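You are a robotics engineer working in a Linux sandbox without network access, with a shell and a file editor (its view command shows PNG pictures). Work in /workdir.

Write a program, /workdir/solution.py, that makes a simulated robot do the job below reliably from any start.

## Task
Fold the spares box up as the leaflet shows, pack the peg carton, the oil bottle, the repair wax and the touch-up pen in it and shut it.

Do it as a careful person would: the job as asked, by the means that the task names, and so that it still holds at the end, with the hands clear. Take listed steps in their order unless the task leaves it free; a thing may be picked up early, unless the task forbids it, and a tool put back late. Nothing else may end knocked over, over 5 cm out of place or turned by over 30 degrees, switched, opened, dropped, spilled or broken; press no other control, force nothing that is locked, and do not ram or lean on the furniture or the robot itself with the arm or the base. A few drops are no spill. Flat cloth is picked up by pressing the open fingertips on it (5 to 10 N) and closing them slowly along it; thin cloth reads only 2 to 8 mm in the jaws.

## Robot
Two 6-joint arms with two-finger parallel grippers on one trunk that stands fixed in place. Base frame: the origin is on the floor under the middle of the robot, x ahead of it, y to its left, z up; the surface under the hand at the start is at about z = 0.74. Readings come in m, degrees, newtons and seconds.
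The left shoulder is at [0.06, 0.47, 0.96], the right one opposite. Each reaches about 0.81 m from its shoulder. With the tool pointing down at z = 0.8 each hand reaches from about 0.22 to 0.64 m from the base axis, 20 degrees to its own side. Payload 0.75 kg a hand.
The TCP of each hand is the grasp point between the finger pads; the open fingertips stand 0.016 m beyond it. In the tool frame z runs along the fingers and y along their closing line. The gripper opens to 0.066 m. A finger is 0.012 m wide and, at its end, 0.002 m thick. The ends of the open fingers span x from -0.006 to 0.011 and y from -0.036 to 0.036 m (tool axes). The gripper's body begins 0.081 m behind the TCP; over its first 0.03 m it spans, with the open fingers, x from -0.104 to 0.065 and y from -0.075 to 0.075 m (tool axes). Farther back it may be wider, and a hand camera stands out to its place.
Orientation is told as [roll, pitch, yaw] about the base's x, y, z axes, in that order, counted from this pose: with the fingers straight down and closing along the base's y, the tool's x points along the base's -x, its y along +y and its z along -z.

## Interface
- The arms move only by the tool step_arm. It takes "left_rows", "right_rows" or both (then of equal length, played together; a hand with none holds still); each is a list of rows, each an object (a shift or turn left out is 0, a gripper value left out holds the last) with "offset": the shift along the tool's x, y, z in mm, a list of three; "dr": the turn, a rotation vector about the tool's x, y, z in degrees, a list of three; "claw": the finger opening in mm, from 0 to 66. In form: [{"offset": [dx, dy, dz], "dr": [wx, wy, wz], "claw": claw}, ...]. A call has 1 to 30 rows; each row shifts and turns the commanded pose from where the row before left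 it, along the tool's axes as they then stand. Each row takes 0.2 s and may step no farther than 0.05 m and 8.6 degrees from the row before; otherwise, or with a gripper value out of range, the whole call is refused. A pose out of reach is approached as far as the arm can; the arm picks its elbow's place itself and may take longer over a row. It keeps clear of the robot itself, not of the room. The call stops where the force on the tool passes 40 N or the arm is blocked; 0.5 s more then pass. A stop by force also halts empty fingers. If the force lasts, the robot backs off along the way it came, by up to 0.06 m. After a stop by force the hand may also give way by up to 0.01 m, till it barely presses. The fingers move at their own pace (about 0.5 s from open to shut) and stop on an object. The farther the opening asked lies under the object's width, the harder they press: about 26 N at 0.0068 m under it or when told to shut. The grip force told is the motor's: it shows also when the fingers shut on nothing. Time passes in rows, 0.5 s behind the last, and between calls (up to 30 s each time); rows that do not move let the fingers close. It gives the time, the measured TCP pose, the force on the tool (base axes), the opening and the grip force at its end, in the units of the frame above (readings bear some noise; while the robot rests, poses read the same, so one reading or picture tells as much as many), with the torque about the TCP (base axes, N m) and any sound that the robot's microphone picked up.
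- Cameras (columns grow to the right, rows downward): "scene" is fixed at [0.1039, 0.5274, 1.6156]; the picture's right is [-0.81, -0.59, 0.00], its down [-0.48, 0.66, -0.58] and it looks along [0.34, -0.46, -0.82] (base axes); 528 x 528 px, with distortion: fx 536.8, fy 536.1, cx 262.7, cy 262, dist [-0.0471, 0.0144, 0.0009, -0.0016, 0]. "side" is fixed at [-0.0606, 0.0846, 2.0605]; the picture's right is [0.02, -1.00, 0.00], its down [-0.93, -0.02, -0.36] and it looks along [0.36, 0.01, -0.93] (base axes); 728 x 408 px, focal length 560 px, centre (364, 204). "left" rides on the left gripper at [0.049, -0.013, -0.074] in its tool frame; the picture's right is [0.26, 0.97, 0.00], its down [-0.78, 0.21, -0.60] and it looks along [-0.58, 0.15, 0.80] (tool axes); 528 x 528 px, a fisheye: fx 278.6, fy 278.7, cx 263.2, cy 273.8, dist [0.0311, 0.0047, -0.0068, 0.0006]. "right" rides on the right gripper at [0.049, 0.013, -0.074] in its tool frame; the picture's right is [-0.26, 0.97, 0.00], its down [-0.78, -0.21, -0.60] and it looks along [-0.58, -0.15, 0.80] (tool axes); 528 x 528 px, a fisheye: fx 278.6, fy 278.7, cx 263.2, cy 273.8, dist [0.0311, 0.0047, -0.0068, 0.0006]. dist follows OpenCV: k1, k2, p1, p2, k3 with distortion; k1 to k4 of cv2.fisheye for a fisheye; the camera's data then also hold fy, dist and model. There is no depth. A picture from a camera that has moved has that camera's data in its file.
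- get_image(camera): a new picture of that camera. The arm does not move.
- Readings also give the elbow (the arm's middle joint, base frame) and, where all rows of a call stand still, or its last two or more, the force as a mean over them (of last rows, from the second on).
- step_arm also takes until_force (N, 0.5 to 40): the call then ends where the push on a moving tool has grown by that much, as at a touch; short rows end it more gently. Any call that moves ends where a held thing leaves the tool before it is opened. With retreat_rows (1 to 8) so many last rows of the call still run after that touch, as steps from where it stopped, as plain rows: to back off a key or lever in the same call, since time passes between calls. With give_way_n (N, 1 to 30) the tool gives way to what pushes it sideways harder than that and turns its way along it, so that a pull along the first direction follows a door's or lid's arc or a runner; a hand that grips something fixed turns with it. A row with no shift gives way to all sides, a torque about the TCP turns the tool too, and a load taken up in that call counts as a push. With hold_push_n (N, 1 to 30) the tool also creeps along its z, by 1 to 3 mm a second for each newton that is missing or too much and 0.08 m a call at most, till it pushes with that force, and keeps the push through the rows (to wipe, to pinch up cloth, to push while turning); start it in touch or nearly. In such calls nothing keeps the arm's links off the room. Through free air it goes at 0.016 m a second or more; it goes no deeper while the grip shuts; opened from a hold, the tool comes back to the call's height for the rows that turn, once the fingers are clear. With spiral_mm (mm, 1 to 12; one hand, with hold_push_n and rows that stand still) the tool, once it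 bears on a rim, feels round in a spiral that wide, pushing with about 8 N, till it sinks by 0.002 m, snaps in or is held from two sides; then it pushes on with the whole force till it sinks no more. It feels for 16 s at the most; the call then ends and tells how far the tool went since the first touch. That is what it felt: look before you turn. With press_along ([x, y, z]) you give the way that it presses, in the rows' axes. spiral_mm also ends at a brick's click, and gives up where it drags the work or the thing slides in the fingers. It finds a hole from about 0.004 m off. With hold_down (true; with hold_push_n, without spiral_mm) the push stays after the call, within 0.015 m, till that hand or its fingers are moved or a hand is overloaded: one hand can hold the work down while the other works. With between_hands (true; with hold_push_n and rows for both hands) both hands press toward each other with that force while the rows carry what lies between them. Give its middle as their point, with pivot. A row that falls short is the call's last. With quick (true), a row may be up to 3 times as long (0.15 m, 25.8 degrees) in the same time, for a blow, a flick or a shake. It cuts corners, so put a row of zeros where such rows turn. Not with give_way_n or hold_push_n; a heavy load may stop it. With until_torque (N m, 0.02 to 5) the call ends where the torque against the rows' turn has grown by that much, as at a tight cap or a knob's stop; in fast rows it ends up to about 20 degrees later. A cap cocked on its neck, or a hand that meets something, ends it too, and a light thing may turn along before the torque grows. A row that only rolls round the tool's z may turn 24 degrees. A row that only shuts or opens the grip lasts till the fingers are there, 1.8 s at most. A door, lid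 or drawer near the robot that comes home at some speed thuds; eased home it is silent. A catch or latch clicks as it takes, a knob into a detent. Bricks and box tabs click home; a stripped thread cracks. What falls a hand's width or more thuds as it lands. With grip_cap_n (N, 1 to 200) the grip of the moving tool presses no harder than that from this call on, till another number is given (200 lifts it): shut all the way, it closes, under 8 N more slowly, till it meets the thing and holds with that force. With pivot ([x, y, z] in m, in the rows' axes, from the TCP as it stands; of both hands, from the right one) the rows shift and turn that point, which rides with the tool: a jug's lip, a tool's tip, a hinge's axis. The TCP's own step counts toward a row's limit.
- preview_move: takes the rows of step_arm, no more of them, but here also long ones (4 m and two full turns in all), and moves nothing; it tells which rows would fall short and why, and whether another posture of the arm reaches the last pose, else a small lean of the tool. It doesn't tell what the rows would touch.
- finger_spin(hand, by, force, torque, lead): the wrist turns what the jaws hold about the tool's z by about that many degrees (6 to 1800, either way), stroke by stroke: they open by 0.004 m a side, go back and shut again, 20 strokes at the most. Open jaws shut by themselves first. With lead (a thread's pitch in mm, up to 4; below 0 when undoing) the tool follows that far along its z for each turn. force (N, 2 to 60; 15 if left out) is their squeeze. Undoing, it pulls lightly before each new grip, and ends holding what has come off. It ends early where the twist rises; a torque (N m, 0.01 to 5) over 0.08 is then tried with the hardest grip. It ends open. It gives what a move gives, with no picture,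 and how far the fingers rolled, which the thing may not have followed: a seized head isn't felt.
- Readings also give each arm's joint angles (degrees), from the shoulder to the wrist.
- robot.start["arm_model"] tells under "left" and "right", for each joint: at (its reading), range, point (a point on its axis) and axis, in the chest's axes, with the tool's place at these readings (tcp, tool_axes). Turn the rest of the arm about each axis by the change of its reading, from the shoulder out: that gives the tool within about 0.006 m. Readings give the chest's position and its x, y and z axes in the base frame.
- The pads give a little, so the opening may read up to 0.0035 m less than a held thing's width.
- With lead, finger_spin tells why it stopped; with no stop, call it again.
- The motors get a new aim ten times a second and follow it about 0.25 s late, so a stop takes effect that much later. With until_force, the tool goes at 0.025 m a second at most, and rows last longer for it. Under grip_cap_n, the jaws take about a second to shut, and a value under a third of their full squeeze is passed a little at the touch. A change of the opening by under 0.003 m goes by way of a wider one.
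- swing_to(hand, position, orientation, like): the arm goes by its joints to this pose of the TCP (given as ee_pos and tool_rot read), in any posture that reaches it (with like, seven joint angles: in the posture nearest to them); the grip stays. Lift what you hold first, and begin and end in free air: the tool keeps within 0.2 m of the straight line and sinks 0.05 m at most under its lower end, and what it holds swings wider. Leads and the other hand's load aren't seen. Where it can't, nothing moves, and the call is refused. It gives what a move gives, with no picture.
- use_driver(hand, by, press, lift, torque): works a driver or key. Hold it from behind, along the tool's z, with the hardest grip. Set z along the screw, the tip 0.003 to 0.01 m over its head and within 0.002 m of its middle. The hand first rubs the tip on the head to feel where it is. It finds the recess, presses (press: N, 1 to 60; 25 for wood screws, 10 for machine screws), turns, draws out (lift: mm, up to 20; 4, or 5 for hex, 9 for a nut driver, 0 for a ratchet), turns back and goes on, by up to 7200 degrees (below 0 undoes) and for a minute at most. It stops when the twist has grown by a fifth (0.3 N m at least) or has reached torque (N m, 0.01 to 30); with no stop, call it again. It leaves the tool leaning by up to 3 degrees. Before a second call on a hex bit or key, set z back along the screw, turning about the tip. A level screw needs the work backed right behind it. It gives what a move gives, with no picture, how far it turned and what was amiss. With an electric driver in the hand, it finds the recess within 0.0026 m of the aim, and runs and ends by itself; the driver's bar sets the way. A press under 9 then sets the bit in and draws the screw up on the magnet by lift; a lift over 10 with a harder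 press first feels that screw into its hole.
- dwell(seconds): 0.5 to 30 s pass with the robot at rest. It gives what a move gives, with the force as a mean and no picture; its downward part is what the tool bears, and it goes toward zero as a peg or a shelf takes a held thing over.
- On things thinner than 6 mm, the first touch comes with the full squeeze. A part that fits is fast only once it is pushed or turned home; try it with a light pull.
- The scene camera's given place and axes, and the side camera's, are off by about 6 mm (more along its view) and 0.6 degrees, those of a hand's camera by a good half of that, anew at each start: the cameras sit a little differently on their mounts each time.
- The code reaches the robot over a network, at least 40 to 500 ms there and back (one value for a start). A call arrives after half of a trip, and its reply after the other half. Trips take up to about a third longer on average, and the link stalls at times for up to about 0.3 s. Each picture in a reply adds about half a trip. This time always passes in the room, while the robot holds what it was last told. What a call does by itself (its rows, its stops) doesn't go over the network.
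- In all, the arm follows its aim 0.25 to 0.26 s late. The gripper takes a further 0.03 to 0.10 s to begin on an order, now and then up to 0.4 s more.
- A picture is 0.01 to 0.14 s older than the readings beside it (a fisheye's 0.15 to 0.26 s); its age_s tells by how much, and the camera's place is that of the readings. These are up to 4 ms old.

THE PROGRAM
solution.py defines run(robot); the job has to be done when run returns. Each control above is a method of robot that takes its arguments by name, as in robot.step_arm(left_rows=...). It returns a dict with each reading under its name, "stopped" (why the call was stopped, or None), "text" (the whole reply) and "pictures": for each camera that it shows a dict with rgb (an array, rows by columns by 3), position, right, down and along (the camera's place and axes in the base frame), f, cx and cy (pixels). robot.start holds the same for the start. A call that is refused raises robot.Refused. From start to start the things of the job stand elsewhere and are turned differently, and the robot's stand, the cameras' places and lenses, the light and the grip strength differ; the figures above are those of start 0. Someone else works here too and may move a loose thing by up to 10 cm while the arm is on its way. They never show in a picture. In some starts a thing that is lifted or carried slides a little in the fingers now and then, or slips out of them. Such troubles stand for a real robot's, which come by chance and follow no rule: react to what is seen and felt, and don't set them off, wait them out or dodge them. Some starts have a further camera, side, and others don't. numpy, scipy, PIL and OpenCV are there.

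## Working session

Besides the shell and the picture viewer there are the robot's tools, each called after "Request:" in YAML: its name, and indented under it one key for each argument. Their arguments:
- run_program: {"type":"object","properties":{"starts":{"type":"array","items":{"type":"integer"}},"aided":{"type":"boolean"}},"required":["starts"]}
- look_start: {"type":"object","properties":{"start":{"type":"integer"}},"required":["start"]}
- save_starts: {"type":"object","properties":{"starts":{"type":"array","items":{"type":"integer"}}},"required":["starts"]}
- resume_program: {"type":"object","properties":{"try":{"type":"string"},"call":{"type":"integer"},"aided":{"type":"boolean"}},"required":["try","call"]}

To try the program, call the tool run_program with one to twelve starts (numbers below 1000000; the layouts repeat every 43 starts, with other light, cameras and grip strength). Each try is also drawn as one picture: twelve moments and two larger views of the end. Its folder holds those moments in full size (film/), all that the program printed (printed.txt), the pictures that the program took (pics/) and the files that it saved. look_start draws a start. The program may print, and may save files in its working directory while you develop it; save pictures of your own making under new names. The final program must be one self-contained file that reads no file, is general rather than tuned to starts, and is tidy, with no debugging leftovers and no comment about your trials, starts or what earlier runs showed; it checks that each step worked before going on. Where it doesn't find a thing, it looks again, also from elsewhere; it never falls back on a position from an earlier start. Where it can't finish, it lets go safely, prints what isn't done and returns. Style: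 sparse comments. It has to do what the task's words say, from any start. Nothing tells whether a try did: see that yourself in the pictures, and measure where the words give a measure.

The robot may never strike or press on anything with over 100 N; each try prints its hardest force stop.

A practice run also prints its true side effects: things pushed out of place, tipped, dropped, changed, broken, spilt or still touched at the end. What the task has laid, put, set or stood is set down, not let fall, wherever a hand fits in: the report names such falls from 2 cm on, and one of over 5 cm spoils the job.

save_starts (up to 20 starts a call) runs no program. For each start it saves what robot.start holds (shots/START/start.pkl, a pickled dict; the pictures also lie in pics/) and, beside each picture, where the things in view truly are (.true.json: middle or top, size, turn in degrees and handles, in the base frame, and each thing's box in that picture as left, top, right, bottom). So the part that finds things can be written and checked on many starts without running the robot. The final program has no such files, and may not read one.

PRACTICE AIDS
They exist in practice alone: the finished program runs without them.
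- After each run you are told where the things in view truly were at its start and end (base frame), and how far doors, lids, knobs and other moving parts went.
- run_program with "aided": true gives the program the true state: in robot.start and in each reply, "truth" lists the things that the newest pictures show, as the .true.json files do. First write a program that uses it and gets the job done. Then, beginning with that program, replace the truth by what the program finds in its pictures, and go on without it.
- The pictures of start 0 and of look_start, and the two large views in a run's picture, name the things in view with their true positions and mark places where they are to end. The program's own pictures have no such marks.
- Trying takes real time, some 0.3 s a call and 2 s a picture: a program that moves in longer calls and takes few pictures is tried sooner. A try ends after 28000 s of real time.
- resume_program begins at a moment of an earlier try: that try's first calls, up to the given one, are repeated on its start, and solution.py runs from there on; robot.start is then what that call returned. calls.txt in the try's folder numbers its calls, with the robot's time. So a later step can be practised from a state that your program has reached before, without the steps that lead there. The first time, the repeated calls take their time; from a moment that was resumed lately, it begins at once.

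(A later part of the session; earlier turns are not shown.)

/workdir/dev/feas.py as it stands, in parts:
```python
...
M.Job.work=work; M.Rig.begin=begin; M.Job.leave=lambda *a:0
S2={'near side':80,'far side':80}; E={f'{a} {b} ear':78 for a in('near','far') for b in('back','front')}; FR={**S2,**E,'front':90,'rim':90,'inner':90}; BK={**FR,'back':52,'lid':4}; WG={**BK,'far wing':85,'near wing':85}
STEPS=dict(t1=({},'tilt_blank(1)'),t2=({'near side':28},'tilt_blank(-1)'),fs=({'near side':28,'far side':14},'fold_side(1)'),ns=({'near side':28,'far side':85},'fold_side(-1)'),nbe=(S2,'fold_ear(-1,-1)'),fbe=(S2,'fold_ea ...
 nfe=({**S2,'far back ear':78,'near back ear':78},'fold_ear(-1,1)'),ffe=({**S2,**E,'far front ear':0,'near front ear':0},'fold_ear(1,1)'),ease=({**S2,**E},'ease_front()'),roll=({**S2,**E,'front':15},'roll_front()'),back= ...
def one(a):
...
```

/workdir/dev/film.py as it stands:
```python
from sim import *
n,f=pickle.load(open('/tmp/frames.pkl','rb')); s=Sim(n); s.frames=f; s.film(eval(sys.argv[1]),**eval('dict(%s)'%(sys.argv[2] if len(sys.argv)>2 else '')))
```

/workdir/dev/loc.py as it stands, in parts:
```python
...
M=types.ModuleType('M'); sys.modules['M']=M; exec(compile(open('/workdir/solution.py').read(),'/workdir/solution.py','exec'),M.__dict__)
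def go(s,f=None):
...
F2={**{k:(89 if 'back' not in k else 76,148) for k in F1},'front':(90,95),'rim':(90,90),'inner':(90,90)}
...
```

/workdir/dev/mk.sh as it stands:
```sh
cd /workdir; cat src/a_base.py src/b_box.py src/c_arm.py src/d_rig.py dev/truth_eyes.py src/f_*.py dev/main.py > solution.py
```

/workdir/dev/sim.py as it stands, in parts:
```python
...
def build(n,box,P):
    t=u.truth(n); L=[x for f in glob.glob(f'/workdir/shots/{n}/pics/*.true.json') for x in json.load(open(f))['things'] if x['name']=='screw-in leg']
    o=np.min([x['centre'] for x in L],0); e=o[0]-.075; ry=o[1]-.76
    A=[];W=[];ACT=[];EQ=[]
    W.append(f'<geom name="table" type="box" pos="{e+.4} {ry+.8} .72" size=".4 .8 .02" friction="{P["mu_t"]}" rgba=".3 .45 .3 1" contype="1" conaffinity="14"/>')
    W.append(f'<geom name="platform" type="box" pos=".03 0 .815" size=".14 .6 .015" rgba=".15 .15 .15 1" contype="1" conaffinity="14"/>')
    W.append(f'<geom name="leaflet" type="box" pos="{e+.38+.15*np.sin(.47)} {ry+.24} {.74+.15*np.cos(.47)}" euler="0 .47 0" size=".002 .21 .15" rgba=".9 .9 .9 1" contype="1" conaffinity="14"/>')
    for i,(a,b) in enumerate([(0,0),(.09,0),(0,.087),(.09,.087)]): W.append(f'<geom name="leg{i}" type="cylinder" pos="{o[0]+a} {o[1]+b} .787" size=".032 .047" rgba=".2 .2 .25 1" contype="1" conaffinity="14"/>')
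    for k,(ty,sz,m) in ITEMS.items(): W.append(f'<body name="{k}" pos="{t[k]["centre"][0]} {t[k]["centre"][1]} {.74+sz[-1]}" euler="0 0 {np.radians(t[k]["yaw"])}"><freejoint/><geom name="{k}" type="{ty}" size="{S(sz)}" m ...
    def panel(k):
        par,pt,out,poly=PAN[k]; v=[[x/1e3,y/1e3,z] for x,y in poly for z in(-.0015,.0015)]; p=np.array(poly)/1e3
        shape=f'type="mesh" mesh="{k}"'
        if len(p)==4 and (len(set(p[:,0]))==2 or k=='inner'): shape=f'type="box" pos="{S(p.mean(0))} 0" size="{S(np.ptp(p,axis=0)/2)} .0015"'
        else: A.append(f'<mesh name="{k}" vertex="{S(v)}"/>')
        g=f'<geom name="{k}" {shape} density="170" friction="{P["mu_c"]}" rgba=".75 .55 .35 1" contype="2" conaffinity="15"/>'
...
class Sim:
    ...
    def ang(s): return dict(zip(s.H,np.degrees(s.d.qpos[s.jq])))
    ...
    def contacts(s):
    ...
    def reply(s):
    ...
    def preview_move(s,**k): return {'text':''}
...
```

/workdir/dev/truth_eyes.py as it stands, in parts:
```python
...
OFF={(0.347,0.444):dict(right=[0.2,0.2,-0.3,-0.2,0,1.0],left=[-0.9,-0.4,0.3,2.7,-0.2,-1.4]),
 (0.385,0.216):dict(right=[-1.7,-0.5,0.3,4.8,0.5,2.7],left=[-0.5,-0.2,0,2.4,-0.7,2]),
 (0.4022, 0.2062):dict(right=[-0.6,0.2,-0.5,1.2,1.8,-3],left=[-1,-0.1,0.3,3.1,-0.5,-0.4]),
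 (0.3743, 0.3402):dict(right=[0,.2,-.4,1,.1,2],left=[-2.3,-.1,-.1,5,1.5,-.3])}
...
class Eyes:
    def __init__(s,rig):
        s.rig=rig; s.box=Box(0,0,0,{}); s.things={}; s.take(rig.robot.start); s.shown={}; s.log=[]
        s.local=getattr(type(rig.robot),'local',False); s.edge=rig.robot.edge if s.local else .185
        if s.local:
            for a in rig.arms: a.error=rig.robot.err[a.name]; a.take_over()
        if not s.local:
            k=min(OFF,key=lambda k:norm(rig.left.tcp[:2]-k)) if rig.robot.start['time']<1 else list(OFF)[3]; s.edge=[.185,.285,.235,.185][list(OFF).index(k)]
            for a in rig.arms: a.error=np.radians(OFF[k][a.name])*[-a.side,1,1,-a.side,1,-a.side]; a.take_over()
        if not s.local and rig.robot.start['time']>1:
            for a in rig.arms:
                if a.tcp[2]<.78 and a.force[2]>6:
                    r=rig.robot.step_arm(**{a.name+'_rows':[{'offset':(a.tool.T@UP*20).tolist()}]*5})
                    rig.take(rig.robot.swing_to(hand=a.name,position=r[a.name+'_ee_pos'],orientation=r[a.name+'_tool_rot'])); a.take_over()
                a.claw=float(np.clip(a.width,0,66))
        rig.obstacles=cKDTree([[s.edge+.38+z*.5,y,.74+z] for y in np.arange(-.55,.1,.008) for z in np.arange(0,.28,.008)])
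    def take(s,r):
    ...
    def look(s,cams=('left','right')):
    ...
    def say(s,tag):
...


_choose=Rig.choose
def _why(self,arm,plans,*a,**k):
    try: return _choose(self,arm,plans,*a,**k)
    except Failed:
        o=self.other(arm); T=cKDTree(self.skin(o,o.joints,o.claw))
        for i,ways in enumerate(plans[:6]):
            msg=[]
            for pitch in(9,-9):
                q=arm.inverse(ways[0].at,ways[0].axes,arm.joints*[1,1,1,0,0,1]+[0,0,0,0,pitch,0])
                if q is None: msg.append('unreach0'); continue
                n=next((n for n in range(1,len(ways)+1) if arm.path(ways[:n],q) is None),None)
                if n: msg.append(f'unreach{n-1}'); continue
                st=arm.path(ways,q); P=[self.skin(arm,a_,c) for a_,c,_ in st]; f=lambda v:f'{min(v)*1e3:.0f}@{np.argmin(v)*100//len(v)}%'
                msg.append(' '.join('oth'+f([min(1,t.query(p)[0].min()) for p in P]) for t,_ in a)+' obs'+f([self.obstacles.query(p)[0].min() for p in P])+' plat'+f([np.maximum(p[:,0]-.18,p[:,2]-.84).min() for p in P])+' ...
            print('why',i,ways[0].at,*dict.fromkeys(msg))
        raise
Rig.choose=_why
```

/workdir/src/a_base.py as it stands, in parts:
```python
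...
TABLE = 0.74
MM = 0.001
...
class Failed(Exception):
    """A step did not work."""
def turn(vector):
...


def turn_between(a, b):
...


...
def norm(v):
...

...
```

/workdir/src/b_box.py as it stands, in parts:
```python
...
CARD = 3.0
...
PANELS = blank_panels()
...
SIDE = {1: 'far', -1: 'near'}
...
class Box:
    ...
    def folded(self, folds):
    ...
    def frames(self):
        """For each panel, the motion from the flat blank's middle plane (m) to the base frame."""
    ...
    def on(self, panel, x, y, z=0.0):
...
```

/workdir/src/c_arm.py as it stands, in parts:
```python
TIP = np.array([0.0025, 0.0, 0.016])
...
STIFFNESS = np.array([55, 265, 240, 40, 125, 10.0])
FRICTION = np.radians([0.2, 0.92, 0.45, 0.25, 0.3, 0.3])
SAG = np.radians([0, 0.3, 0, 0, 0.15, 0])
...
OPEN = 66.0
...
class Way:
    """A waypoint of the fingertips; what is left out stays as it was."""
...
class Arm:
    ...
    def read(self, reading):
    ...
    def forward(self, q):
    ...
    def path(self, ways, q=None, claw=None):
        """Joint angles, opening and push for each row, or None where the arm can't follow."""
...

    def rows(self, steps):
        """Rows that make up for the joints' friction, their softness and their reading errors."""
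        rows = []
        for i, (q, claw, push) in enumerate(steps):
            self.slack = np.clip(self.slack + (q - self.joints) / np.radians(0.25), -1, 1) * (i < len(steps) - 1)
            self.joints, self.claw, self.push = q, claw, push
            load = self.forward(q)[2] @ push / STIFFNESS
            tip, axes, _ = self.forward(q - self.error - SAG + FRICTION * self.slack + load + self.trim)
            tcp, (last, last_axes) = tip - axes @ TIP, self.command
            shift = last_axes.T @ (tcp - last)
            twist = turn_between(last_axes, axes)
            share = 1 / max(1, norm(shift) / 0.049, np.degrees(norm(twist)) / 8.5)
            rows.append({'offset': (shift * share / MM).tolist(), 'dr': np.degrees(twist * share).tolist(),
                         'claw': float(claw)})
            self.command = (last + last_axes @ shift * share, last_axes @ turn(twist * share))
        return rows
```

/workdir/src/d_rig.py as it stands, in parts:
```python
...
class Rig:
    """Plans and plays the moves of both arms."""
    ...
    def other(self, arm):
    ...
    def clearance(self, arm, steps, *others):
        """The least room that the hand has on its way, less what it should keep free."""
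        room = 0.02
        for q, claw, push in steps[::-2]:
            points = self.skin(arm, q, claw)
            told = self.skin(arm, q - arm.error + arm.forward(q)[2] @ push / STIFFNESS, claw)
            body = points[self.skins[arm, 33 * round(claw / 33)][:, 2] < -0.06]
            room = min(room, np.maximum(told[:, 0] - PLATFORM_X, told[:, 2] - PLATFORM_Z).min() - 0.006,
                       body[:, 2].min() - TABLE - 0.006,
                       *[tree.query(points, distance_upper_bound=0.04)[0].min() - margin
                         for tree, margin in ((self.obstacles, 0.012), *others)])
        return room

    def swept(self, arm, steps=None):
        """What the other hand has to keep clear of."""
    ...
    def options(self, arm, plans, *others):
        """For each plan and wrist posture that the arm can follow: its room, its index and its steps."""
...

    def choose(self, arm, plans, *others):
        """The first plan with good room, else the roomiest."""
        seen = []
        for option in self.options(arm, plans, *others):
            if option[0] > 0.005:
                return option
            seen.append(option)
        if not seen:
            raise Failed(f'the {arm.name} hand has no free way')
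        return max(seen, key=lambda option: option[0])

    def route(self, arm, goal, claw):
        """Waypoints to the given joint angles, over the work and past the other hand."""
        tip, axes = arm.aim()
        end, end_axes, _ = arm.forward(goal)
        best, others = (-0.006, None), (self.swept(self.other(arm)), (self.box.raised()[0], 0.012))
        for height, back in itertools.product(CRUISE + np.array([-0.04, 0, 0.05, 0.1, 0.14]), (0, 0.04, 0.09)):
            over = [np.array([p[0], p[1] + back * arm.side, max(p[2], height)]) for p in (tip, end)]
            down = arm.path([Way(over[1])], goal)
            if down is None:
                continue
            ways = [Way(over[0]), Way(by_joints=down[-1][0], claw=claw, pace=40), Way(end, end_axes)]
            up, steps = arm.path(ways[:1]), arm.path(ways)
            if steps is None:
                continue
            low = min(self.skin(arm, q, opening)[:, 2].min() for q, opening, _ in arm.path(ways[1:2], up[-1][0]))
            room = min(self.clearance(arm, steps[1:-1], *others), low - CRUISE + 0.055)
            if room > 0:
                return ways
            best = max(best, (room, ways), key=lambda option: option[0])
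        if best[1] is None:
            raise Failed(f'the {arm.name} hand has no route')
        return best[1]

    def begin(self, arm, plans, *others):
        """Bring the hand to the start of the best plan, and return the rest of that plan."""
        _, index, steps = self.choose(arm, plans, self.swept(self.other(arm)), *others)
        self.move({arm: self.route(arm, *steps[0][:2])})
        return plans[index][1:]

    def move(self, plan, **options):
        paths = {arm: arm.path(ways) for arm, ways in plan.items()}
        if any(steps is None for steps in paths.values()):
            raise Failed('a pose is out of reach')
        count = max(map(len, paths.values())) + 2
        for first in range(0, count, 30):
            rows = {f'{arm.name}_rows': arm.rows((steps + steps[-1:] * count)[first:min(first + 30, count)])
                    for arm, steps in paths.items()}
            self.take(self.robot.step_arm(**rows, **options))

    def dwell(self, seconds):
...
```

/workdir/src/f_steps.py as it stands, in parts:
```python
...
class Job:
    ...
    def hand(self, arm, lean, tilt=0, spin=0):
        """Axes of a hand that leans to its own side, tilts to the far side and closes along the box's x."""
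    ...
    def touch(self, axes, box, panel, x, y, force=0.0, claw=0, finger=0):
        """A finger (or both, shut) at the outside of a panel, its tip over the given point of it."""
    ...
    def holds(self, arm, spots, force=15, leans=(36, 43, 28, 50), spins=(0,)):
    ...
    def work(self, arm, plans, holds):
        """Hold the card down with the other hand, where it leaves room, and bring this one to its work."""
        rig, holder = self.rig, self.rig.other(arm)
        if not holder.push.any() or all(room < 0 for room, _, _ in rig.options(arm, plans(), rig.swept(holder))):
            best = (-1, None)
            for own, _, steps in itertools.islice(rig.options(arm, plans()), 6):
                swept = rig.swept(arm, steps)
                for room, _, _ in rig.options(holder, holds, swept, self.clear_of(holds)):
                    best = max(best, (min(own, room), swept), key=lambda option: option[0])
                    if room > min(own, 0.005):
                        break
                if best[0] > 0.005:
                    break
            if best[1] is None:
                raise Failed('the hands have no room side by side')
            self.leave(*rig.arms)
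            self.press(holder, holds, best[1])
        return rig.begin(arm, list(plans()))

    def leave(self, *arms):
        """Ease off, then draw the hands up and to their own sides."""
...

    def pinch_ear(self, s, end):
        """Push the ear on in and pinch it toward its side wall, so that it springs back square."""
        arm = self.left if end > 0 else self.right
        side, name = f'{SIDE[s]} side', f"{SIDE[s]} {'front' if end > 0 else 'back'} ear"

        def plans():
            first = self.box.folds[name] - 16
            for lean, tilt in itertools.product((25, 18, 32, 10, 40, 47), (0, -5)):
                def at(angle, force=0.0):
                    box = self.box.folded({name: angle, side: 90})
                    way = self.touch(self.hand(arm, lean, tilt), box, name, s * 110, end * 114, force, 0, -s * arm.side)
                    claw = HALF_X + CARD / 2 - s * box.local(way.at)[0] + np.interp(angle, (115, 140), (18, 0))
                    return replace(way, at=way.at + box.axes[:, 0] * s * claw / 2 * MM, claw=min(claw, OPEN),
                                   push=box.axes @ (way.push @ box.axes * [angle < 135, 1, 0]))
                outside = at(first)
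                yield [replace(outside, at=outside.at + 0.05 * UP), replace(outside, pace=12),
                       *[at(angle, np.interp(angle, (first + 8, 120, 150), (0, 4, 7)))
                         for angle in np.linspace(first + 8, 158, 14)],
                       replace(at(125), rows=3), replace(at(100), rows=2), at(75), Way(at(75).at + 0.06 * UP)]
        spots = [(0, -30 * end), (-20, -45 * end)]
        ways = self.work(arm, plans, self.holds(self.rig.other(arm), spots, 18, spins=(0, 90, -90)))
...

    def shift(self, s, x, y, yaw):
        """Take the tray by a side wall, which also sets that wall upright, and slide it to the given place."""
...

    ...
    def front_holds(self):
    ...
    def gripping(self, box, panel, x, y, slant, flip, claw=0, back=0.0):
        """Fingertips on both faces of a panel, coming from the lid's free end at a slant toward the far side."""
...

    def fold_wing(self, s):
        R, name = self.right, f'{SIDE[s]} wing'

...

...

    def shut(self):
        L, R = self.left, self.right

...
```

```bash
cd /workdir; sed -i 's/s.edge+.38+z\*.5/s.edge+.40+z*.5/' dev/truth_eyes.py; sed -i 's/e+.38+.15/e+.40+.15/' dev/sim.py; python3 dev/loc.py 16 "box=(.373,-.105,-2),folds={**F2,'back':(39,80),'far back ear':(92,165),'near back ear':(92,165)}"
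```

```text
49 over 3.8|L4,74,5 F-1,0,15|R68,-202,104 F0,-1,-1|B373,-106,-1,0 front90 rim90 inner91 back36 lid-4 flap-8 fs89 ffe90 fbe90 fw139 ns89 nfe90 nbe90  
54 wing|L4,74,5 F0,0,15|R86,-216,145 F1,0,-1|B374,-106,-1,0 lid-1 flap-2 fw80  
86 over 3.9|L4,74,5 F-1,2,16|R-69,-203,101 F0,-1,0|B375,-104,-2,0 lid-4 flap-9 fw75 nw139  
91 wing|L4,74,5 F0,0,15|R-88,-220,142 F1,1,-3|B375,-105,-2,0 lid-2 flap-2 nw80  
114 over 1.9|L4,74,5 F0,-1,14|R0,-251,76 F-3,-1,10|B375,-106,-2,0 back24 flap97 nw76  
118 flap|L4,74,5 F0,-1,14|R0,-235,162 F0,0,-1|B374,-107,-2,0 back36 flap54  
126 pinch 40.2|L3,74,5 F0,0,15|R-1,-228,119 F-1,-7,7|B374,-106,-2,0 lid0 flap88  
128 pinch 28.3|L4,74,5 F0,0,15|R0,-213,112 F-3,-10,11|B374,-106,-2,0 back34 lid3 flap124  
131 pinch 16.0|L4,74,5 F-1,1,16|R1,-216,100 F-2,-8,6|B375,-105,-1,0 back32 flap146  
144 flap|L4,74,5 F-1,2,16|R-2,-254,135 F0,0,-1|B375,-104,-2,0 back34 flap85 nw74  
147 end|L4,74,5 F-1,2,16|R-2,-254,156 F0,0,0|B375,-104,-2,0 lid1  
real 11 sim 148 calls 23
```

Request:
resume_program:
  try: "036_start16"
  call: 200
  aided: true

```text
start 16: the program crashed; ended at 554 s after 18 calls; force stops 0; side effects: spares is still touched; spares front is still touched; spares inner is still touched; picture: runs/037_start16/film.png
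truly, at the start (base frame, m): spares box middle [0.39, -0.015, 0.741], turned 166.0 degrees; peg carton middle [0.272, 0.236, 0.753], turned 25.0 degrees; spares box inside top [0.39, -0.017, 0.743], turned 166.0 degrees; oil bottle middle [0.418, 0.223, 0.753], turned -143.0 degrees; repair wax middle [0.542, 0.26, 0.751], turned 44.0 degrees; touch-up pen middle [0.552, 0.176, 0.748], turned 179.0 degrees; screw-in leg middle [0.35, 0.325, 0.789], turned -90.0 degrees; screw-in leg middle [0.35, 0.412, 0.789], turned -90.0 degrees; screw-in leg middle [0.26, 0.325, 0.789], turned -90.0 degrees; screw-in leg middle [0.26, 0.412, 0.789], turned -90.0 degrees; orange locking pin middle [0.44, 0.365, 0.759], turned -90.0 degrees; orange locking pin middle [0.44, 0.415, 0.759], turned -90.0 degrees; orange locking pin middle [0.49, 0.365, 0.759], turned -90.0 degrees; orange locking pin middle [0.49, 0.415, 0.759], turned -90.0 degrees; spares box right back ear middle [0.254, -0.084, 0.741], turned to 0.0 degrees (shut 90.0, open 0.0); spares box right side middle [0.278, 0.013, 0.741], turned to 0.0 degrees (shut 90.0, open 0.0)
truly, at the end (base frame, m): spares box middle [0.372, -0.107, 0.742], turned 178.0 degrees; peg carton middle [0.272, 0.236, 0.753], turned 25.0 degrees; spares box inside top [0.372, -0.109, 0.743], turned 178.0 degrees; oil bottle middle [0.418, 0.223, 0.753], turned -143.0 degrees; repair wax middle [0.542, 0.26, 0.751], turned 44.0 degrees; touch-up pen middle [0.552, 0.176, 0.748], turned 179.0 degrees; spares box front wall middle [0.375, -0.03, 0.766], turned to 89.5 degrees (shut 90.0, open 0.0); spares box inner wall middle [0.375, -0.037, 0.766], turned to 91.3 degrees (shut 90.0, open 0.0); spares box wall top middle [0.375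, -0.034, 0.79], turned to 89.4 degrees (shut 90.0, open 0.0); spares box left side middle [0.462, -0.111, 0.766], turned to 91.4 degrees (shut 90.0, open 0.0); spares box right side middle [0.28, -0.103, 0.766], turned to 89.9 degrees (shut 90.0, open 0.0); spares box lid flap middle [0.361, -0.347, 0.875], turned to -1.4 degrees (shut 90.0, open 0.0); spares box left back ear middle [0.432, -0.182, 0.765], turned to 91.6 degrees (shut 90.0, open 0.0); spares box right back ear middle [0.304, -0.176, 0.766], turned to 92.8 degrees (shut 90.0, open 0.0); spares box back wall middle [0.368, -0.202, 0.758], turned to 40.8 degrees (shut 90.0, open 0.0); spares box right lid wing middle [0.259, -0.273, 0.82], turned to 1.0 degrees (shut 90.0, open 0.0)
truly, parts that move: spares box right back ear turns from 90 (shut) to 0 (open) degrees: 0 at the start, 0 to 159.3 on the way, 92.8 at the end; spares box right side turns from 90 (shut) to 0 (open) degrees: 0 at the start, 0 to 90 on the way, 89.9 at the end; spares box wall top turns from 90 (shut) to 0 (open) degrees: 77.5 at the start, 77.5 to 95 on the way, 89.4 at the end; spares box front wall turns from 90 (shut) to 0 (open) degrees: 89.5 at the start, 89.4 to 90.5 on the way, 89.5 at the end; spares box inner wall turns from 90 (shut) to 0 (open) degrees: 101.4 at the start, 84.1 to 101.4 on the way, 91.3 at the end; spares box right front ear turns from 90 (shut) to 0 (open) degrees: 89.6 at the start, 89.6 to 90 on the way, 89.6 at the end; spares box left back ear turns from 90 (shut) to 0 (open) degrees: 73.2 at the start, 73.2 to 158.5 on the way, 91.6 at the end; spares box back wall turns from 90 (shut) to 0 (open) degrees: 0.1 at the start, -0.8 to 90.8 on the way, 40.8 at the end
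544 over 3.6|L5,73,5 F-1,2,17|R74,-193,110 F1,-1,-3|B371,-107,-3,3 lid-14 back39 fw138 fbe92 flap-11 nbe93 fs91 ns90 rim90 front90 inner91 nfe90  
549 wing|L5,73,5 F0,-1,16|R88,-205,154 F2,0,0|B372,-107,-2,0 lid-2 fw82 flap-1  
Traceback (most recent call last):
  File "solution.py", line 874, in run
    j.fold_wing(1); j.fold_wing(-1); j.bend_flap(); j.crease_flap(); j.leave(R); j.eyes.look(('scene','side','left','right')); j.eyes.say('end')
                    ~~~~~~~~~~~^^^^
  File "solution.py", line 786, in fold_wing
    ways = self.work(R, plans, self.front_holds())
  File "solution.py", line 570, in work
    return rig.begin(arm, list(plans()))
           ~~~~~~~~~^^^^^^^^^^^^^^^^^^^^
  File "solution.py", line 409, in begin
    self.move({arm: self.route(arm, *steps[0][:2])})
    ~~~~~~~~~^^^^^^^^^^^^^^^^^^^^^^^^^^^^^^^^^^^^^^^
  File "solution.py", line 420, in move
    self.take(self.robot.step_arm(**rows, **options))
    ~~~~~~~~~^^^^^^^^^^^^^^^^^^^^^^^^^^^^^^^^^^^^^^^^
  File "solution.py", line 434, in take
    raise Failed(reading['stopped'] or short[0])
<run_path>.Failed: right hand out of reach, approached as far as the arm can: row 18 (row 18: the arm would meet the robot's body; short by 0.014 m and 6.0 degrees)
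```

```bash
cd /workdir; grep -l preview runs/*/calls.txt; grep -h -i -m3 "would\|all rows\|reach" runs/0[01]*/printed.txt | cut -c1-400 | head -12
```

```text
runs/002_start0/calls.txt
runs/005_start16/calls.txt
{'stopped': None, 'text': 'right hand would fall short: row 1 (row 1: the arm is stretched; short by 0.525 m and 0.0 degrees; no clear posture reaches the last pose from here)', 'right hand would fall short': 'row 1 (row 1: the arm is stretched; short by 0.525 m and 0.0 degrees; no clear posture reaches the last pose from here)', 'truth': [{'name': 'spares box', 'centre': [0.433, 0.044, 0.741], 's
  !! right hand out of reach, approached as far as the arm can row 2 (row 2: the arm would meet the robot's body; short by 0.006 m and 0.0 degrees)
  !! right hand out of reach, approached as far as the arm can row 1 (row 1: the arm would meet the robot's body; short by 0.005 m and 0.0 degrees)
('down', [0, 0, 0]) right hand would fall short: row 3 (row 3: the arm would meet the robot's body; short by 0.049 m and 0.0 degrees; no clear posture reaches the last po
('down', [0, 45, 0]) right hand would fall short: row 1, 3 (row 1: joint 5 at its end (1 is at the shoulder); short by 0.001 m and 3.0 degrees; no clear posture reaches th
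('down', [0, -45, 0]) right hand would fall short: row 3 (row 3: the arm would meet the robot's body; short by 0.049 m and 0.0 degrees; no clear posture reaches the last po
  !! right hand out of reach, approached as far as the arm can row 9 (row 9: joint 2 at its end (1 is at the shoulder); short by 0.003 m and 0.0 degrees)
  !! right hand out of reach, approached as far as the arm can row 1 (row 1: the arm can't take that pose from this posture; short by 0.0 m and 4.0 degrees)
  !! right hand out of reach, approached as far as the arm can row 1 (row 1: the arm can't take that pose from this posture; short by 0.0 m and 4.0 degrees)
  !! right hand out of reach, approached as far as the arm can row 1 (row 1: the arm would meet the robot's body; short by 0.039 m and 1.0 degrees)
  !! right hand out of reach, approached as far as the arm can row 9 (row 9: the arm can't take that pose from this posture; short by 0.007 m and 0.0 degrees)
  !! right hand out of reach, approached as far as the arm can row 9 (row 9: the arm would meet the robot's body; short by 0.005 m and 0.0 degrees)
```

```bash
cd /workdir; python3 - <<'E'
p='src/c_arm.py'; s=open(p).read()
a=s.index("    def rows(self")
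s=s[:a]+'''    def row(self, last, q, push, limits=(np.inf, np.inf)):
        """The row from one commanded pose to the next, which makes up for the joints' softness and errors."""
        tip, axes, _ = self.forward(q - self.error - SAG + self.forward(q)[2] @ push / STIFFNESS)
        shift, twist = last[1].T @ (tip - axes @ TIP - last[0]), turn_between(last[1], axes)
        share = 1 / max(1, norm(shift) / limits[0], np.degrees(norm(twist)) / limits[1])
        return ({'offset': (shift * share / MM).tolist(), 'dr': np.degrees(twist * share).tolist()},
                (last[0] + last[1] @ shift * share, last[1] @ turn(twist * share)))

    def rows(self, steps):
        rows = []
        for i, (q, claw, push) in enumerate(steps):
            self.slack = np.clip(self.slack + (q - self.joints) / np.radians(0.25), -1, 1) * (i < len(steps) - 1)
            self.joints, self.claw, self.push = q, claw, push
            row, self.command = self.row(self.command, q + FRICTION * self.slack + self.trim, push, (0.049, 8.5))
            rows.append({**row, 'claw': float(claw)})
        return rows
'''
open(p,'w').write(s)
p='src/d_rig.py'; s=open(p).read()
s=s.replace('''                       body[:, 2].min() - TABLE - 0.006,
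''','''                       body[:, 2].min() - TABLE - 0.006, norm(told - arm.shoulder).min() - 0.13,
''')
a=s.index("    def choose(self"); b=s.index("    def route(self")
s=s[:a]+'''    def ranked(self, arm, plans, *others):
        """The plans with good room in their order, then the rest by their room."""
        tight = []
        for option in self.options(arm, plans, *others):
            if option[0] > 0.005:
                yield option
            else:
                tight.append(option)
        yield from sorted(tight, key=lambda option: -option[0])

    def reaches(self, arm, steps):
        rows, last = [], arm.command
        for q, _, push in steps[::-(len(steps) // 30 + 1)][::-1]:
            row, last = arm.row(last, q, push)
            rows.append(row)
        return 'fall short' not in self.robot.preview_move(**{f'{arm.name}_rows': rows})['text']

'''+s[b:]
s=s.replace('''        if best[1] is None:
            raise Failed(f'the {arm.name} hand has no route')
''','')
a=s.index("        _, index, steps = self.choose"); b=s.index("    def move(self")
s=s[:a]+'''        for _, index, steps in itertools.islice(self.ranked(arm, plans, self.swept(self.other(arm)), *others), 8):
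            ways = self.route(arm, *steps[0][:2])
            if ways and self.reaches(arm, arm.path(ways) + steps):
                self.move({arm: ways})
                return plans[index][1:]
        raise Failed(f'the {arm.name} hand has no free way')

'''+s[b:]
open(p,'w').write(s)
p='dev/truth_eyes.py'; s=open(p).read()
s=s.replace("_choose=Rig.choose","_choose=Rig.begin").replace("Rig.choose=_why","""Rig.begin=_why
_reaches=Rig.reaches
def _r(self,arm,steps):
    ok=_reaches(self,arm,steps)
    if not ok: print('  preview says no',arm.name)
    return ok
Rig.reaches=_r""").replace("for t,_ in a)+' obs'","for t,_ in ((T,0),)+a)+' obs'")
open(p,'w').write(s)

p='src/f_steps.py'; s=open(p).read()
a=s.index("    def pinch_ear(self"); b=s.index("    def shift(self")
s=s[:a]+'''    def pinching(self, box, name, axes, spot, top, force):
        """Push a panel on over with one finger and pinch it toward its neighbour, which the other finger backs."""
        parent, crease = PANELS[name][:2]
        normal = box.frames()[parent][0][:, 2]
        first = box.folds[name] - 18

        def at(angle, pushing=False):
            way = self.touch(axes, box.folded({name: angle}), name, *spot,
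                             pushing * np.interp(angle, (first + 8, 120, 150), (0, force, force + 3)),
                             0, np.sign(axes[:, 1] @ normal))
            claw = (way.at - box.on(parent, *crease)) @ normal / MM + CARD / 2 + np.interp(angle, (115, 140), (18, 0))
            return replace(way, at=way.at - normal * claw / 2 * MM, claw=min(claw, OPEN),
                           push=way.push - normal * (way.push @ normal) * (angle > 135))
        start, end = at(first), at(70)
        return [replace(start, at=start.at - 0.045 * axes[:, 2]), replace(start, pace=12),
                *[at(angle, True) for angle in np.linspace(first + 8, top, 14)],
                replace(at(125), rows=3), replace(at(100), rows=2), end, Way(end.at - 0.05 * axes[:, 2])]

    def pinch_ear(self, s, end):
        arm = self.left if end > 0 else self.right
        name = f"{SIDE[s]} {'front' if end > 0 else 'back'} ear"

        def plans():
            for lean, tilt in itertools.product((25, 18, 32, 10, 40, 47), (0, -5)):
                yield self.pinching(self.box.folded({f'{SIDE[s]} side': 90}), name, self.hand(arm, lean, tilt),
                                    (s * 110, end * 114), 156, 4)
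        spots = [(0, -30 * end), (-20, -45 * end)]
        self.crease(arm, self.work(arm, plans, self.holds(self.rig.other(arm), spots, 18, spins=(0, 90, -90))), 4)

    def crease(self, arm, ways, seconds):
        self.move({arm: ways[:-4]})
        self.rig.dwell(seconds)
        self.eyes.say(f'over {arm.claw:.1f} {arm.width:.1f}')
        self.move({arm: ways[-4:]})
        self.eyes.look()
        self.eyes.say('creased')

'''+s[b:]
a=s.index("    def fold_wing(self"); b=s.index("    def shut(self")
s=s[:a]+'''    def bend_wing(self, s):
        R, name = self.right, f'{SIDE[s]} wing'

        def plans():
            rest = self.box.folds.get(name, 0)
            for top, slant in itertools.product((125, 110), (24, 17, 11)):
                def at(angle, *more):
                    return self.gripping(self.box.folded({name: angle}), name, s * 110, -235, s * slant, s, *more)
                yield [at(rest, 44, 0.035), at(rest, 44), replace(at(rest), rows=5),
                       *[at(angle) for angle in np.linspace(rest, top, 16)],
                       at(95), at(65), replace(at(65, 24), rows=3), at(65, 24, 0.04)]
        self.crease(R, self.work(R, plans, self.front_holds()), 4)

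    def pinch_wing(self, s):
        def plans():
            for slant, flip in itertools.product((10, 0, 20), (s, -s)):
                axes = self.gripping(self.box, 'lid', 0, 0, s * slant, flip).axes
                yield self.pinching(self.box, f'{SIDE[s]} wing', axes, (s * 118, -225), 160, 7)
        self.crease(self.right, self.work(self.right, plans, self.front_holds()), 4)

    def bend_flap(self):
        R = self.right

        def plans():
            rest, back = self.box.folds.get('flap', 0), self.box.folds['back']
            for top, slant, flip in itertools.product((105, 95, 85), (0, -15, -30), (1, -1)):
                def at(angle, *more):
                    box = self.box.folded({'flap': angle, 'back': back - np.interp(angle, (55, top), (0, 15))})
                    return self.gripping(box, 'flap', 0, -278, slant, flip, *more)
                yield [at(rest, 44, 0.05), at(rest, 44), replace(at(rest), rows=5),
                       *[at(angle) for angle in np.linspace(rest, top, 14)],
                       at(80), at(55), replace(at(55, 24), rows=3), at(55, 24, 0.045)]
        self.crease(R, self.work(R, plans, self.front_holds()), 4)

    def pinch_flap(self):
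        def plans():
            for slant, flip in itertools.product((0, -15, 15), (1, -1)):
                axes = self.gripping(self.box, 'lid', 0, 0, slant, flip).axes
                yield self.pinching(self.box, 'flap', axes, (0, -297), 160, 8)
        self.crease(self.right, self.work(self.right, plans, self.front_holds()), 4)

'''+s[b:]
open(p,'w').write(s)
E
cat > dev/main.py <<'E'


def run(robot):
    j=Job(robot); j.eyes.look(('scene','side','left','right')); L,R=j.left,j.right; j.box.folds.setdefault('near side',87)
    j.bend_wing(1); j.pinch_wing(1); j.bend_wing(-1); j.pinch_wing(-1); j.bend_flap(); j.pinch_flap(); j.leave(R); j.eyes.look(('scene','side','left','right')); j.eyes.say('end')
E
python3 dev/loc.py 16 "box=(.373,-.105,-2),folds={**F2,'back':(39,80),'far back ear':(92,165),'near back ear':(92,165)}"
```

```text
31 over 0.0 2.2|L3,74,5 F-1,0,15|R75,-195,111 F1,0,0|B373,-106,-2,0 front90 rim90 inner91 back36 fs89 ffe90 fbe90 fw123 ns89 nfe90 nbe90  
35 creased|L4,74,5 F0,0,15|R101,-217,142 F0,0,-1|B373,-107,-2,0 fw66  
48 over 15.0 15.0|L4,74,5 F-1,0,15|R95,-186,94 F4,-2,1|B361,-108,-8,0 back38 lid-2 fw91  
51 creased|L4,74,5 F-1,0,15|R155,-217,120 F0,0,-1|B361,-108,-8,0 back42 lid0 fw70  
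  File "/workdir/solution.py", line 873, in run
    j.bend_wing(1); j.pinch_wing(1); j.bend_wing(-1); j.pinch_wing(-1); j.bend_flap(); j.pinch_flap(); j.leave(R); j.eyes.look(('scene','side','left','right')); j.eyes.say('end')
                                     ~~~~~~~~~~~^^^^
  File "/workdir/solution.py", line 806, in bend_wing
    self.crease(R, self.work(R, plans, self.front_holds()), 4)
                   ~~~~~~~~~^^^^^^^^^^^^^^^^^^^^^^^^^^^^^^
  File "/workdir/solution.py", line 578, in work
    raise Failed('the hands have no room side by side')
M.Failed: the hands have no room side by side

real 4 sim 51 calls 10
```

```bash
cd /workdir; python3 - <<'E'
p='src/f_steps.py'; s=open(p).read()
a=s.index("    def pinch_wing(self"); b=s.index("    def bend_flap(self")
s=s[:a]+'''    def wring_wing(self, s):
        """Take the standing wing between its edge and its crease, and turn it on over."""
        name = f'{SIDE[s]} wing'

        def plans():
            first = min(self.box.folds[name] + 8, 90)
            for slant in (24, 17, 11):
                def at(angle, *more):
                    way = self.gripping(self.box.folded({name: angle - 90}), name, s * 83, -215, s * slant, s, *more)
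                    return replace(way, at=way.at + way.axes[:, 1] * s * 0.019)
                yield [at(first, OPEN, 0.05), at(first, OPEN), replace(at(first), rows=5),
                       *[at(angle) for angle in np.linspace(first, 168, 12)],
                       at(130), at(95), replace(at(95, OPEN), rows=3), at(95, OPEN, 0.05)]
        self.crease(self.right, self.work(self.right, plans, self.front_holds()), 10)

'''+s[b:]
s=s.replace("itertools.product((125, 110), (24, 17, 11))","itertools.product((140, 125), (24, 17, 11))").replace("at(95), at(65), replace(at(65, 24), rows=3), at(65, 24, 0.04)","at(105), at(78), replace(at(78, 24), rows=3), at(78, 24, 0.04)")
open(p,'w').write(s)
E
sed -i 's/pinch_wing/wring_wing/g' dev/main.py
python3 dev/loc.py 16 "box=(.373,-.105,-2),folds={**F2,'back':(39,80),'far back ear':(92,165),'near back ear':(92,165)}"
```

```text
36 over 0.0 3.1|L3,74,5 F-1,0,15|R72,-199,107 F1,0,-1|B373,-106,-2,0 front90 rim90 inner91 back36 lid-3 flap-7 fs89 ffe90 fbe90 fw133 ns89 nfe90 nbe90  
41 creased|L4,74,5 F0,0,15|R93,-216,144 F0,0,-1|B373,-106,-2,0 flap-2 fw76  
72 over 0.0 2.2|L4,74,5 F-2,2,16|R89,-190,84 F2,-1,1|B367,-107,-4,0 back34 flap0 fw79  
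76 creased|L5,74,5 F-1,1,16|R113,-210,124 F0,0,-2|B368,-107,-3,0 back40 fw64  
  File "/workdir/solution.py", line 881, in run
    j.bend_wing(1); j.wring_wing(1); j.bend_wing(-1); j.wring_wing(-1); j.bend_flap(); j.pinch_flap(); j.leave(R); j.eyes.look(('scene','side','left','right')); j.eyes.say('end')
                                     ~~~~~~~~~~~^^^^
  File "/workdir/solution.py", line 806, in bend_wing
    self.crease(R, self.work(R, plans, self.front_holds()), 4)
                   ~~~~~~~~~^^^^^^^^^^^^^^^^^^^^^^^^^^^^^^
  File "/workdir/solution.py", line 578, in work
    raise Failed('the hands have no room side by side')
M.Failed: the hands have no room side by side

real 6 sim 77 calls 13
```

```bash
cd /workdir/dev; python3 film.py "[53,55,56,56.6,57.4,58.6]" "size=210,span=.2,at=(.08,-.2,.1),views=((-90,-39+90+0),(90,39),(180,0))" && python3 film.py "[53,55,56,56.6,57.4,58.6]" "size=210,span=.2,at=(.08,-.2,.1),views=((-90,51),(-90,-20),(180,0))"
```

```text
(no output)
```

View /workdir/v/a.png

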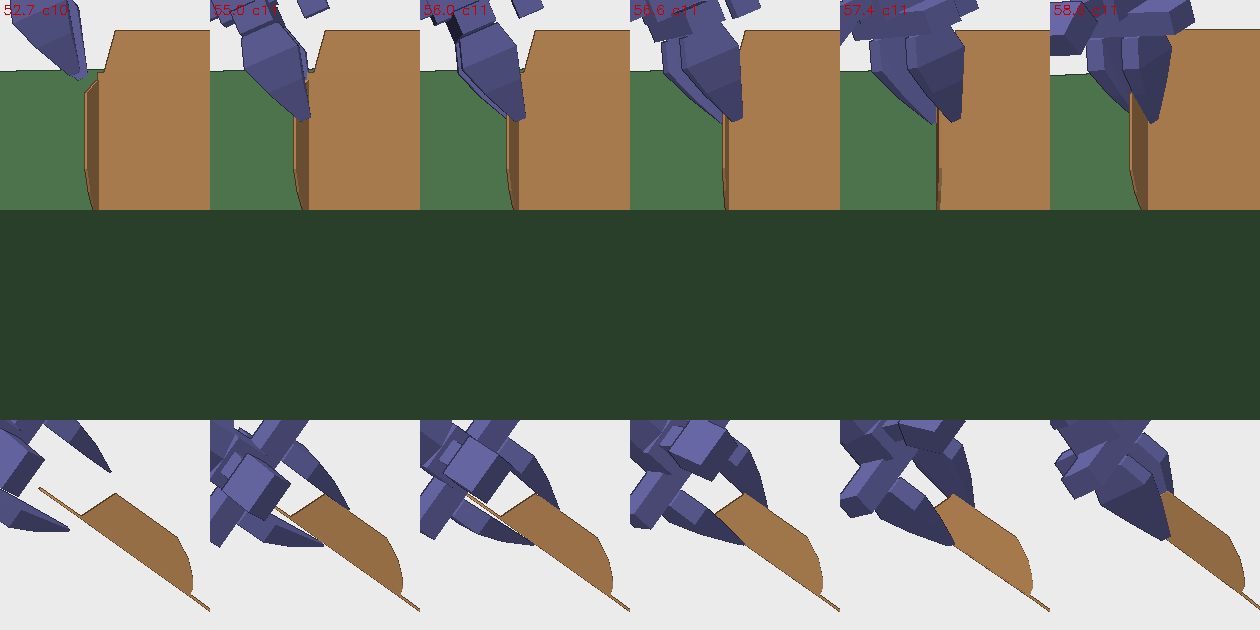

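```bash
cd /workdir/dev; cat > /tmp/t1.py <<'E'
import sys; sys.path.insert(0,'/workdir/dev')
from loc import *
s=Sim(16,err=list(M.OFF.values())[3],box=(.373,-.105,-2),folds={**F2,'back':(39,80),'far back ear':(92,165),'near back ear':(92,165),'far wing':(80,140)})
run=s.run
def r2(T,q0=None):
    run(T,q0); c=s.contacts()
    if 'Rf' in c and T<1: print(round(s.d.time,1),round(s.ang()['far wing']),round(s.reply()['right_grip_width']*1e3,1),[x for x in c.replace('far ','far').split() if 'R' in x])
s.run=r2
def f(r):
    j=M.Job(r); j.eyes.look(); j.wring_wing(1)
go(s,f)
E
python3 /tmp/t1.py | head -24
```

```text
17.8 76 40.1 ['lid/Rf2:25', 'farwing/Rf1:26']
18.0 75 40.0 ['lid/Rf2:25', 'farwing/Rf1:26']
18.2 75 39.9 ['lid/Rf2:25', 'farwing/Rf1:26']
18.4 74 39.8 ['lid/Rf2:25', 'farwing/Rf1:26']
18.6 74 39.7 ['lid/Rf2:25', 'farwing/Rf1:26']
18.8 73 39.5 ['lid/Rf2:25', 'farwing/Rf1:26']
19.0 74 39.2 ['lid/Rf2:26', 'farwing/Rf1:25']
19.2 76 38.8 ['lid/Rf2:26', 'farwing/Rf1:25']
19.4 79 38.6 ['lid/Rf2:26', 'farwing/Rf1:25']
19.6 82 38.4 ['lid/Rf2:26', 'farwing/Rf1:25']
19.8 85 38.2 ['lid/Rf2:26', 'farwing/Rf1:25']
20.0 87 38.0 ['lid/Rf2:26', 'farwing/Rf1:25']
20.2 90 37.7 ['lid/Rf2:26', 'farwing/Rf1:24']
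20.4 93 37.3 ['lid/Rf2:26', 'farwing/Rf1:24']
20.6 95 36.9 ['lid/Rf2:27', 'farwing/Rf1:24']
20.8 98 36.5 ['lid/Rf2:27', 'farwing/Rf1:24']
21.0 100 36.0 ['lid/Rf2:27', 'farwing/Rf1:23']
21.2 101 34.9 ['lid/Rf2:27', 'farwing/Rf1:23']
21.4 56 8.4 ['lid/Rf1:27', 'lid/Rf2:3', 'farwing/Rf1:2', 'farwing/Rf2:24']
21.6 59 8.5 ['lid/Rf1:29', 'lid/Rf2:1', 'farwing/Rf1:1', 'farwing/Rf2:26']
21.8 63 8.7 ['lid/Rf1:30', 'farwing/Rf1:1', 'farwing/Rf2:28']
22.0 67 8.9 ['lid/Rf1:30', 'farwing/Rf1:1', 'farwing/Rf2:28']
22.2 71 9.0 ['lid/Rf1:30', 'farwing/Rf1:0', 'farwing/Rf2:28']
22.4 75 9.0 ['lid/Rf1:29', 'farwing/Rf2:28']
```

```bash
cd /workdir; sed -i 's/first = min(self.box.folds\[name\] + 8, 90)/first = self.box.folds[name] - 15/; s/np.linspace(first, 168, 12)/np.linspace(first, 155, 14)/; s/at(130), at(95), replace(at(95, OPEN), rows=3), at(95, OPEN, 0.05)/at(120), at(85), replace(at(85, OPEN), rows=3), at(85, OPEN, 0.05)/' src/f_steps.py; python3 /tmp/t1.py | awk 'NR%2==0' | head -24
```

```text
19.6 78 -0.3 ['farwing/Rf2:0']
20.0 78 -0.3 ['farwing/Rf2:0']
20.4 78 -0.3 ['farwing/Rf2:2']
20.8 78 -0.3 ['farwing/Rf2:3']
21.2 78 -0.3 ['farwing/Rf1:2', 'farwing/Rf2:1']
21.6 78 -0.3 ['farwing/Rf1:2']
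22.0 78 -0.3 ['farwing/Rf1:4']
22.4 78 -0.3 ['farwing/Rf1:4']
22.8 80 -0.3 ['farwing/Rf1:4']
23.2 82 -0.3 ['farwing/Rf1:4']
23.6 83 -0.3 ['farwing/Rf1:5']
24.0 84 -0.3 ['farwing/Rf1:5']
24.9 84 -0.3 ['farwing/Rf1:5']
25.3 85 -0.3 ['farwing/Rf1:5']
25.7 85 -0.3 ['farwing/Rf1:5']
26.1 85 -0.3 ['farwing/Rf1:6']
26.5 85 -0.3 ['farwing/Rf1:4']
37 over 0.0 -0.3|L4,74,5 F-1,1,15|R104,-182,90 F3,-2,2|B362,-107,-8,0 front90 rim90 inner91 back37 fs89 ffe90 fbe90 fw85 ns89 nfe90 nbe90  
37.6 83 -0.3 ['farwing/Rf1:1']
42 creased|L4,74,5 F-1,0,15|R134,-201,125 F0,0,-1|B363,-107,-7,0 back40 fw80  
```

```bash
cd /workdir; sed -i 's/name, s \* 83, -215/name, s * 76, -215/; s/first = self.box.folds\[name\] - 15/first = self.box.folds[name] - 10/' src/f_steps.py; python3 /tmp/t1.py | awk 'NR%2==0' | head -24
```

```text
19.2 78 45.4 ['lid/Rf2:25', 'farwing/Rf1:26']
19.6 78 45.2 ['lid/Rf2:25', 'farwing/Rf1:26']
20.0 77 45.0 ['lid/Rf2:25', 'farwing/Rf1:26']
20.4 82 43.8 ['lid/Rf2:25', 'farwing/Rf1:26']
20.8 90 42.2 ['lid/Rf2:25', 'farwing/Rf1:26']
21.2 97 40.5 ['lid/Rf2:25', 'farwing/Rf1:26']
21.6 103 39.8 ['lid/Rf2:25', 'farwing/Rf1:27']
22.0 109 39.5 ['lid/Rf2:25', 'farwing/Rf1:27']
22.4 116 39.4 ['lid/Rf2:25', 'farwing/Rf1:27']
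22.8 123 39.4 ['lid/Rf2:25', 'farwing/Rf1:27']
23.2 129 39.3 ['lid/Rf2:25', 'farwing/Rf1:27']
23.6 136 39.2 ['lid/Rf2:25', 'farwing/Rf1:27']
24.0 142 39.2 ['lid/Rf2:25', 'farwing/Rf1:28']
24.9 144 39.3 ['lid/Rf2:26', 'farwing/Rf1:26']
25.3 151 39.1 ['lid/Rf2:26', 'farwing/Rf1:26']
25.7 157 39.0 ['lid/Rf2:26', 'farwing/Rf1:25']
26.1 161 38.9 ['lid/Rf2:26', 'farwing/Rf1:25']
27.0 160 38.9 ['lid/Rf2:26', 'farwing/Rf1:26']
37.2 90 17.8 ['lid/Rf1:20', 'farwing/Rf2:27']
37.6 71 12.2 ['lid/Rf1:16', 'lid/Rf2:1', 'farwing/Rf1:3', 'farwing/Rf2:27']
38.0 55 8.9 ['lid/Rf1:15', 'lid/Rf2:7', 'farwing/Rf1:4', 'farwing/Rf2:20']
38.4 40 6.6 ['lid/Rf1:15', 'lid/Rf2:12', 'farwing/Rf1:5', 'farwing/Rf2:15']
38.8 26 4.8 ['lid/Rf1:15', 'lid/Rf2:15', 'farwing/Rf1:6', 'farwing/Rf2:12']
39.2 11 3.3 ['lid/Rf1:15', 'lid/Rf2:16', 'farwing/Rf1:9', 'farwing/Rf2:11']
```

```bash
cd /workdir; python3 - <<'E'
p='src/f_steps.py'; s=open(p).read()
s=s.replace('''replace(at(first), rows=5),
                       *[at(angle) for angle in np.linspace(first, 155, 14)],
                       at(120), at(85), replace(at(85, OPEN), rows=3), at(85, OPEN, 0.05)]
        self.crease(self.right, self.work(self.right, plans, self.front_holds()), 10)''','''replace(at(first, 31), rows=3),
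                       *[at(angle, 31) for angle in np.linspace(first, 155, 15)],
                       at(135, 31), replace(at(135, OPEN), rows=3), at(115, OPEN), at(115, OPEN, 0.055)]
        self.crease(self.right, self.work(self.right, plans, self.front_holds()), 3)''')
open(p,'w').write(s)
p='dev/feas.py'; s=open(p).read()
s=s.replace("'back':52,'lid':4","'back':40,'lid':0").replace("fw=(BK,'fold_wing(1)'),nw=(BK,'fold_wing(-1)')","fw=(BK,'bend_wing(1)'),nw=(BK,'bend_wing(-1)'),fww=(WG,'wring_wing(1)'),nww=(WG,'wring_wing(-1)')").replace("crease_flap","pinch_flap").replace("'far wing':85,'near wing':85","'far wing':78,'near wing':78")
open(p,'w').write(s)
E
cd dev; python3 feas.py "fw nw fww nww bf cf" "(.35,.375,.40)" "(-.06,-.12)" "(-10,0,10)"
```

```text
(0.35, -0.06, -10) fw:13(1,0) nw:W fww:16(0,0) nww:W bf:16(0,0) cf:16(0,0)
(0.35, -0.06, 0) fw:10(0,0) nw:W fww:16(0,0) nww:-1(2,0) bf:16(0,0) cf:16(0,0)
(0.35, -0.06, 10) fw:-0(5,0) nw:W fww:16(2,0) nww:13(2,0) bf:16(0,0) cf:16(0,0)
(0.35, -0.12, -10) fw:11(0,0) nw:W fww:16(0,0) nww:W bf:16(0,0) cf:16(0,0)
(0.35, -0.12, 0) fw:10(0,0) nw:W fww:16(0,0) nww:W bf:16(0,0) cf:16(0,0)
(0.35, -0.12, 10) fw:-0(2,0) nw:W fww:16(2,0) nww:-6(2,0) bf:16(0,0) cf:16(0,0)
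(0.375, -0.06, -10) fw:15(1,0) nw:W fww:16(0,0) nww:W bf:16(0,0) cf:16(0,0)
(0.375, -0.06, 0) fw:6(1,0) nw:W fww:8(0,0) nww:6(2,0) bf:16(0,0) cf:16(0,0)
(0.375, -0.06, 10) fw:W nw:1(2,0) fww:-0(2,0) nww:16(1,0) bf:16(0,0) cf:16(0,0)
(0.375, -0.12, -10) fw:12(0,0) nw:W fww:16(0,0) nww:W bf:16(0,0) cf:16(0,0)
(0.375, -0.12, 0) fw:6(1,0) nw:W fww:9(0,0) nww:W bf:16(0,0) cf:16(0,0)
(0.375, -0.12, 10) fw:W nw:W fww:-1(2,0) nww:10(1,0) bf:16(0,0) cf:16(0,0)
(0.4, -0.06, -10) fw:7(0,0) nw:W fww:16(0,0) nww:-5(2,0) bf:16(0,0) cf:16(0,0)
(0.4, -0.06, 0) fw:-2(5,0) nw:-4(2,0) fww:6(1,0) nww:14(2,0) bf:16(0,0) cf:16(0,0)
(0.4, -0.06, 10) fw:W nw:14(0,0) fww:W nww:16(0,0) bf:16(0,0) cf:16(0,0)
(0.4, -0.12, -10) fw:13(0,0) nw:W fww:16(0,0) nww:W bf:16(0,0) cf:16(0,0)
(0.4, -0.12, 0) fw:-3(2,0) nw:W fww:6(1,0) nww:-3(2,0) bf:16(0,0) cf:16(0,0)
(0.4, -0.12, 10) fw:W nw:7(2,0) fww:W nww:16(0,0) bf:16(0,0) cf:16(0,0)
```

```bash
cd /workdir; sed -i 's/j.wring_wing(1); j.bend_wing(-1)/j.wring_wing(1); j.shift(-1,.39,-.08,18); j.bend_wing(-1)/' dev/main.py; python3 dev/loc.py 16 "box=(.373,-.105,-2),folds={**F2,'back':(39,80),'far back ear':(92,165),'near back ear':(92,165)}" | tail -n +3
```

```text
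63 over 31.0 38.8|L4,74,5 F0,0,15|R66,-194,81 F-1,-1,1|B374,-106,-2,0 back34 lid0 flap0 fw151  
67 creased|L4,74,5 F0,0,15|R89,-217,129 F0,0,0|B374,-106,-2,0 fw92  
87 shift|L12,86,109 F0,-1,-1|R-91,-13,85 F1,1,-2|B391,-82,15,0 back37 fw88  
115 over 0.0 2.7|L4,74,5 F-1,1,16|R-73,-199,106 F-1,-1,2|B392,-81,15,0 flap-4 fw86 nw135  
120 creased|L4,74,5 F0,0,15|R-96,-214,145 F1,0,-2|B392,-82,15,0 flap-2 nw77  
134 over 31.0 38.7|L4,74,5 F0,1,15|R-66,-193,82 F0,-1,2|B393,-81,16,0 back35 nw161  
138 creased|L4,74,5 F0,1,15|R-92,-217,128 F1,1,-2|B393,-81,16,0 flap0 nw95  
160 over 0.0 2.1|L4,74,5 F0,-1,14|R1,-249,80 F-4,-1,8|B392,-83,16,0 back25 flap96 nw91  
164 creased|L4,74,5 F0,-1,14|R1,-232,165 F0,0,-1|B392,-83,16,0 back37 flap54  
177 over 13.2 13.2|L4,74,5 F-1,2,16|R3,-236,107 F0,-12,10|B393,-80,16,0 back29 lid3 flap93 fbe88 nbe88  
180 creased|L5,74,5 F-1,2,16|R-4,-280,153 F0,0,0|B393,-80,16,0 back39 flap56 nw90  
183 end|L5,74,5 F-1,2,16|R-29,-273,173 F2,1,-1|B393,-80,16,0 lid1  
real 14 sim 184 calls 35
```

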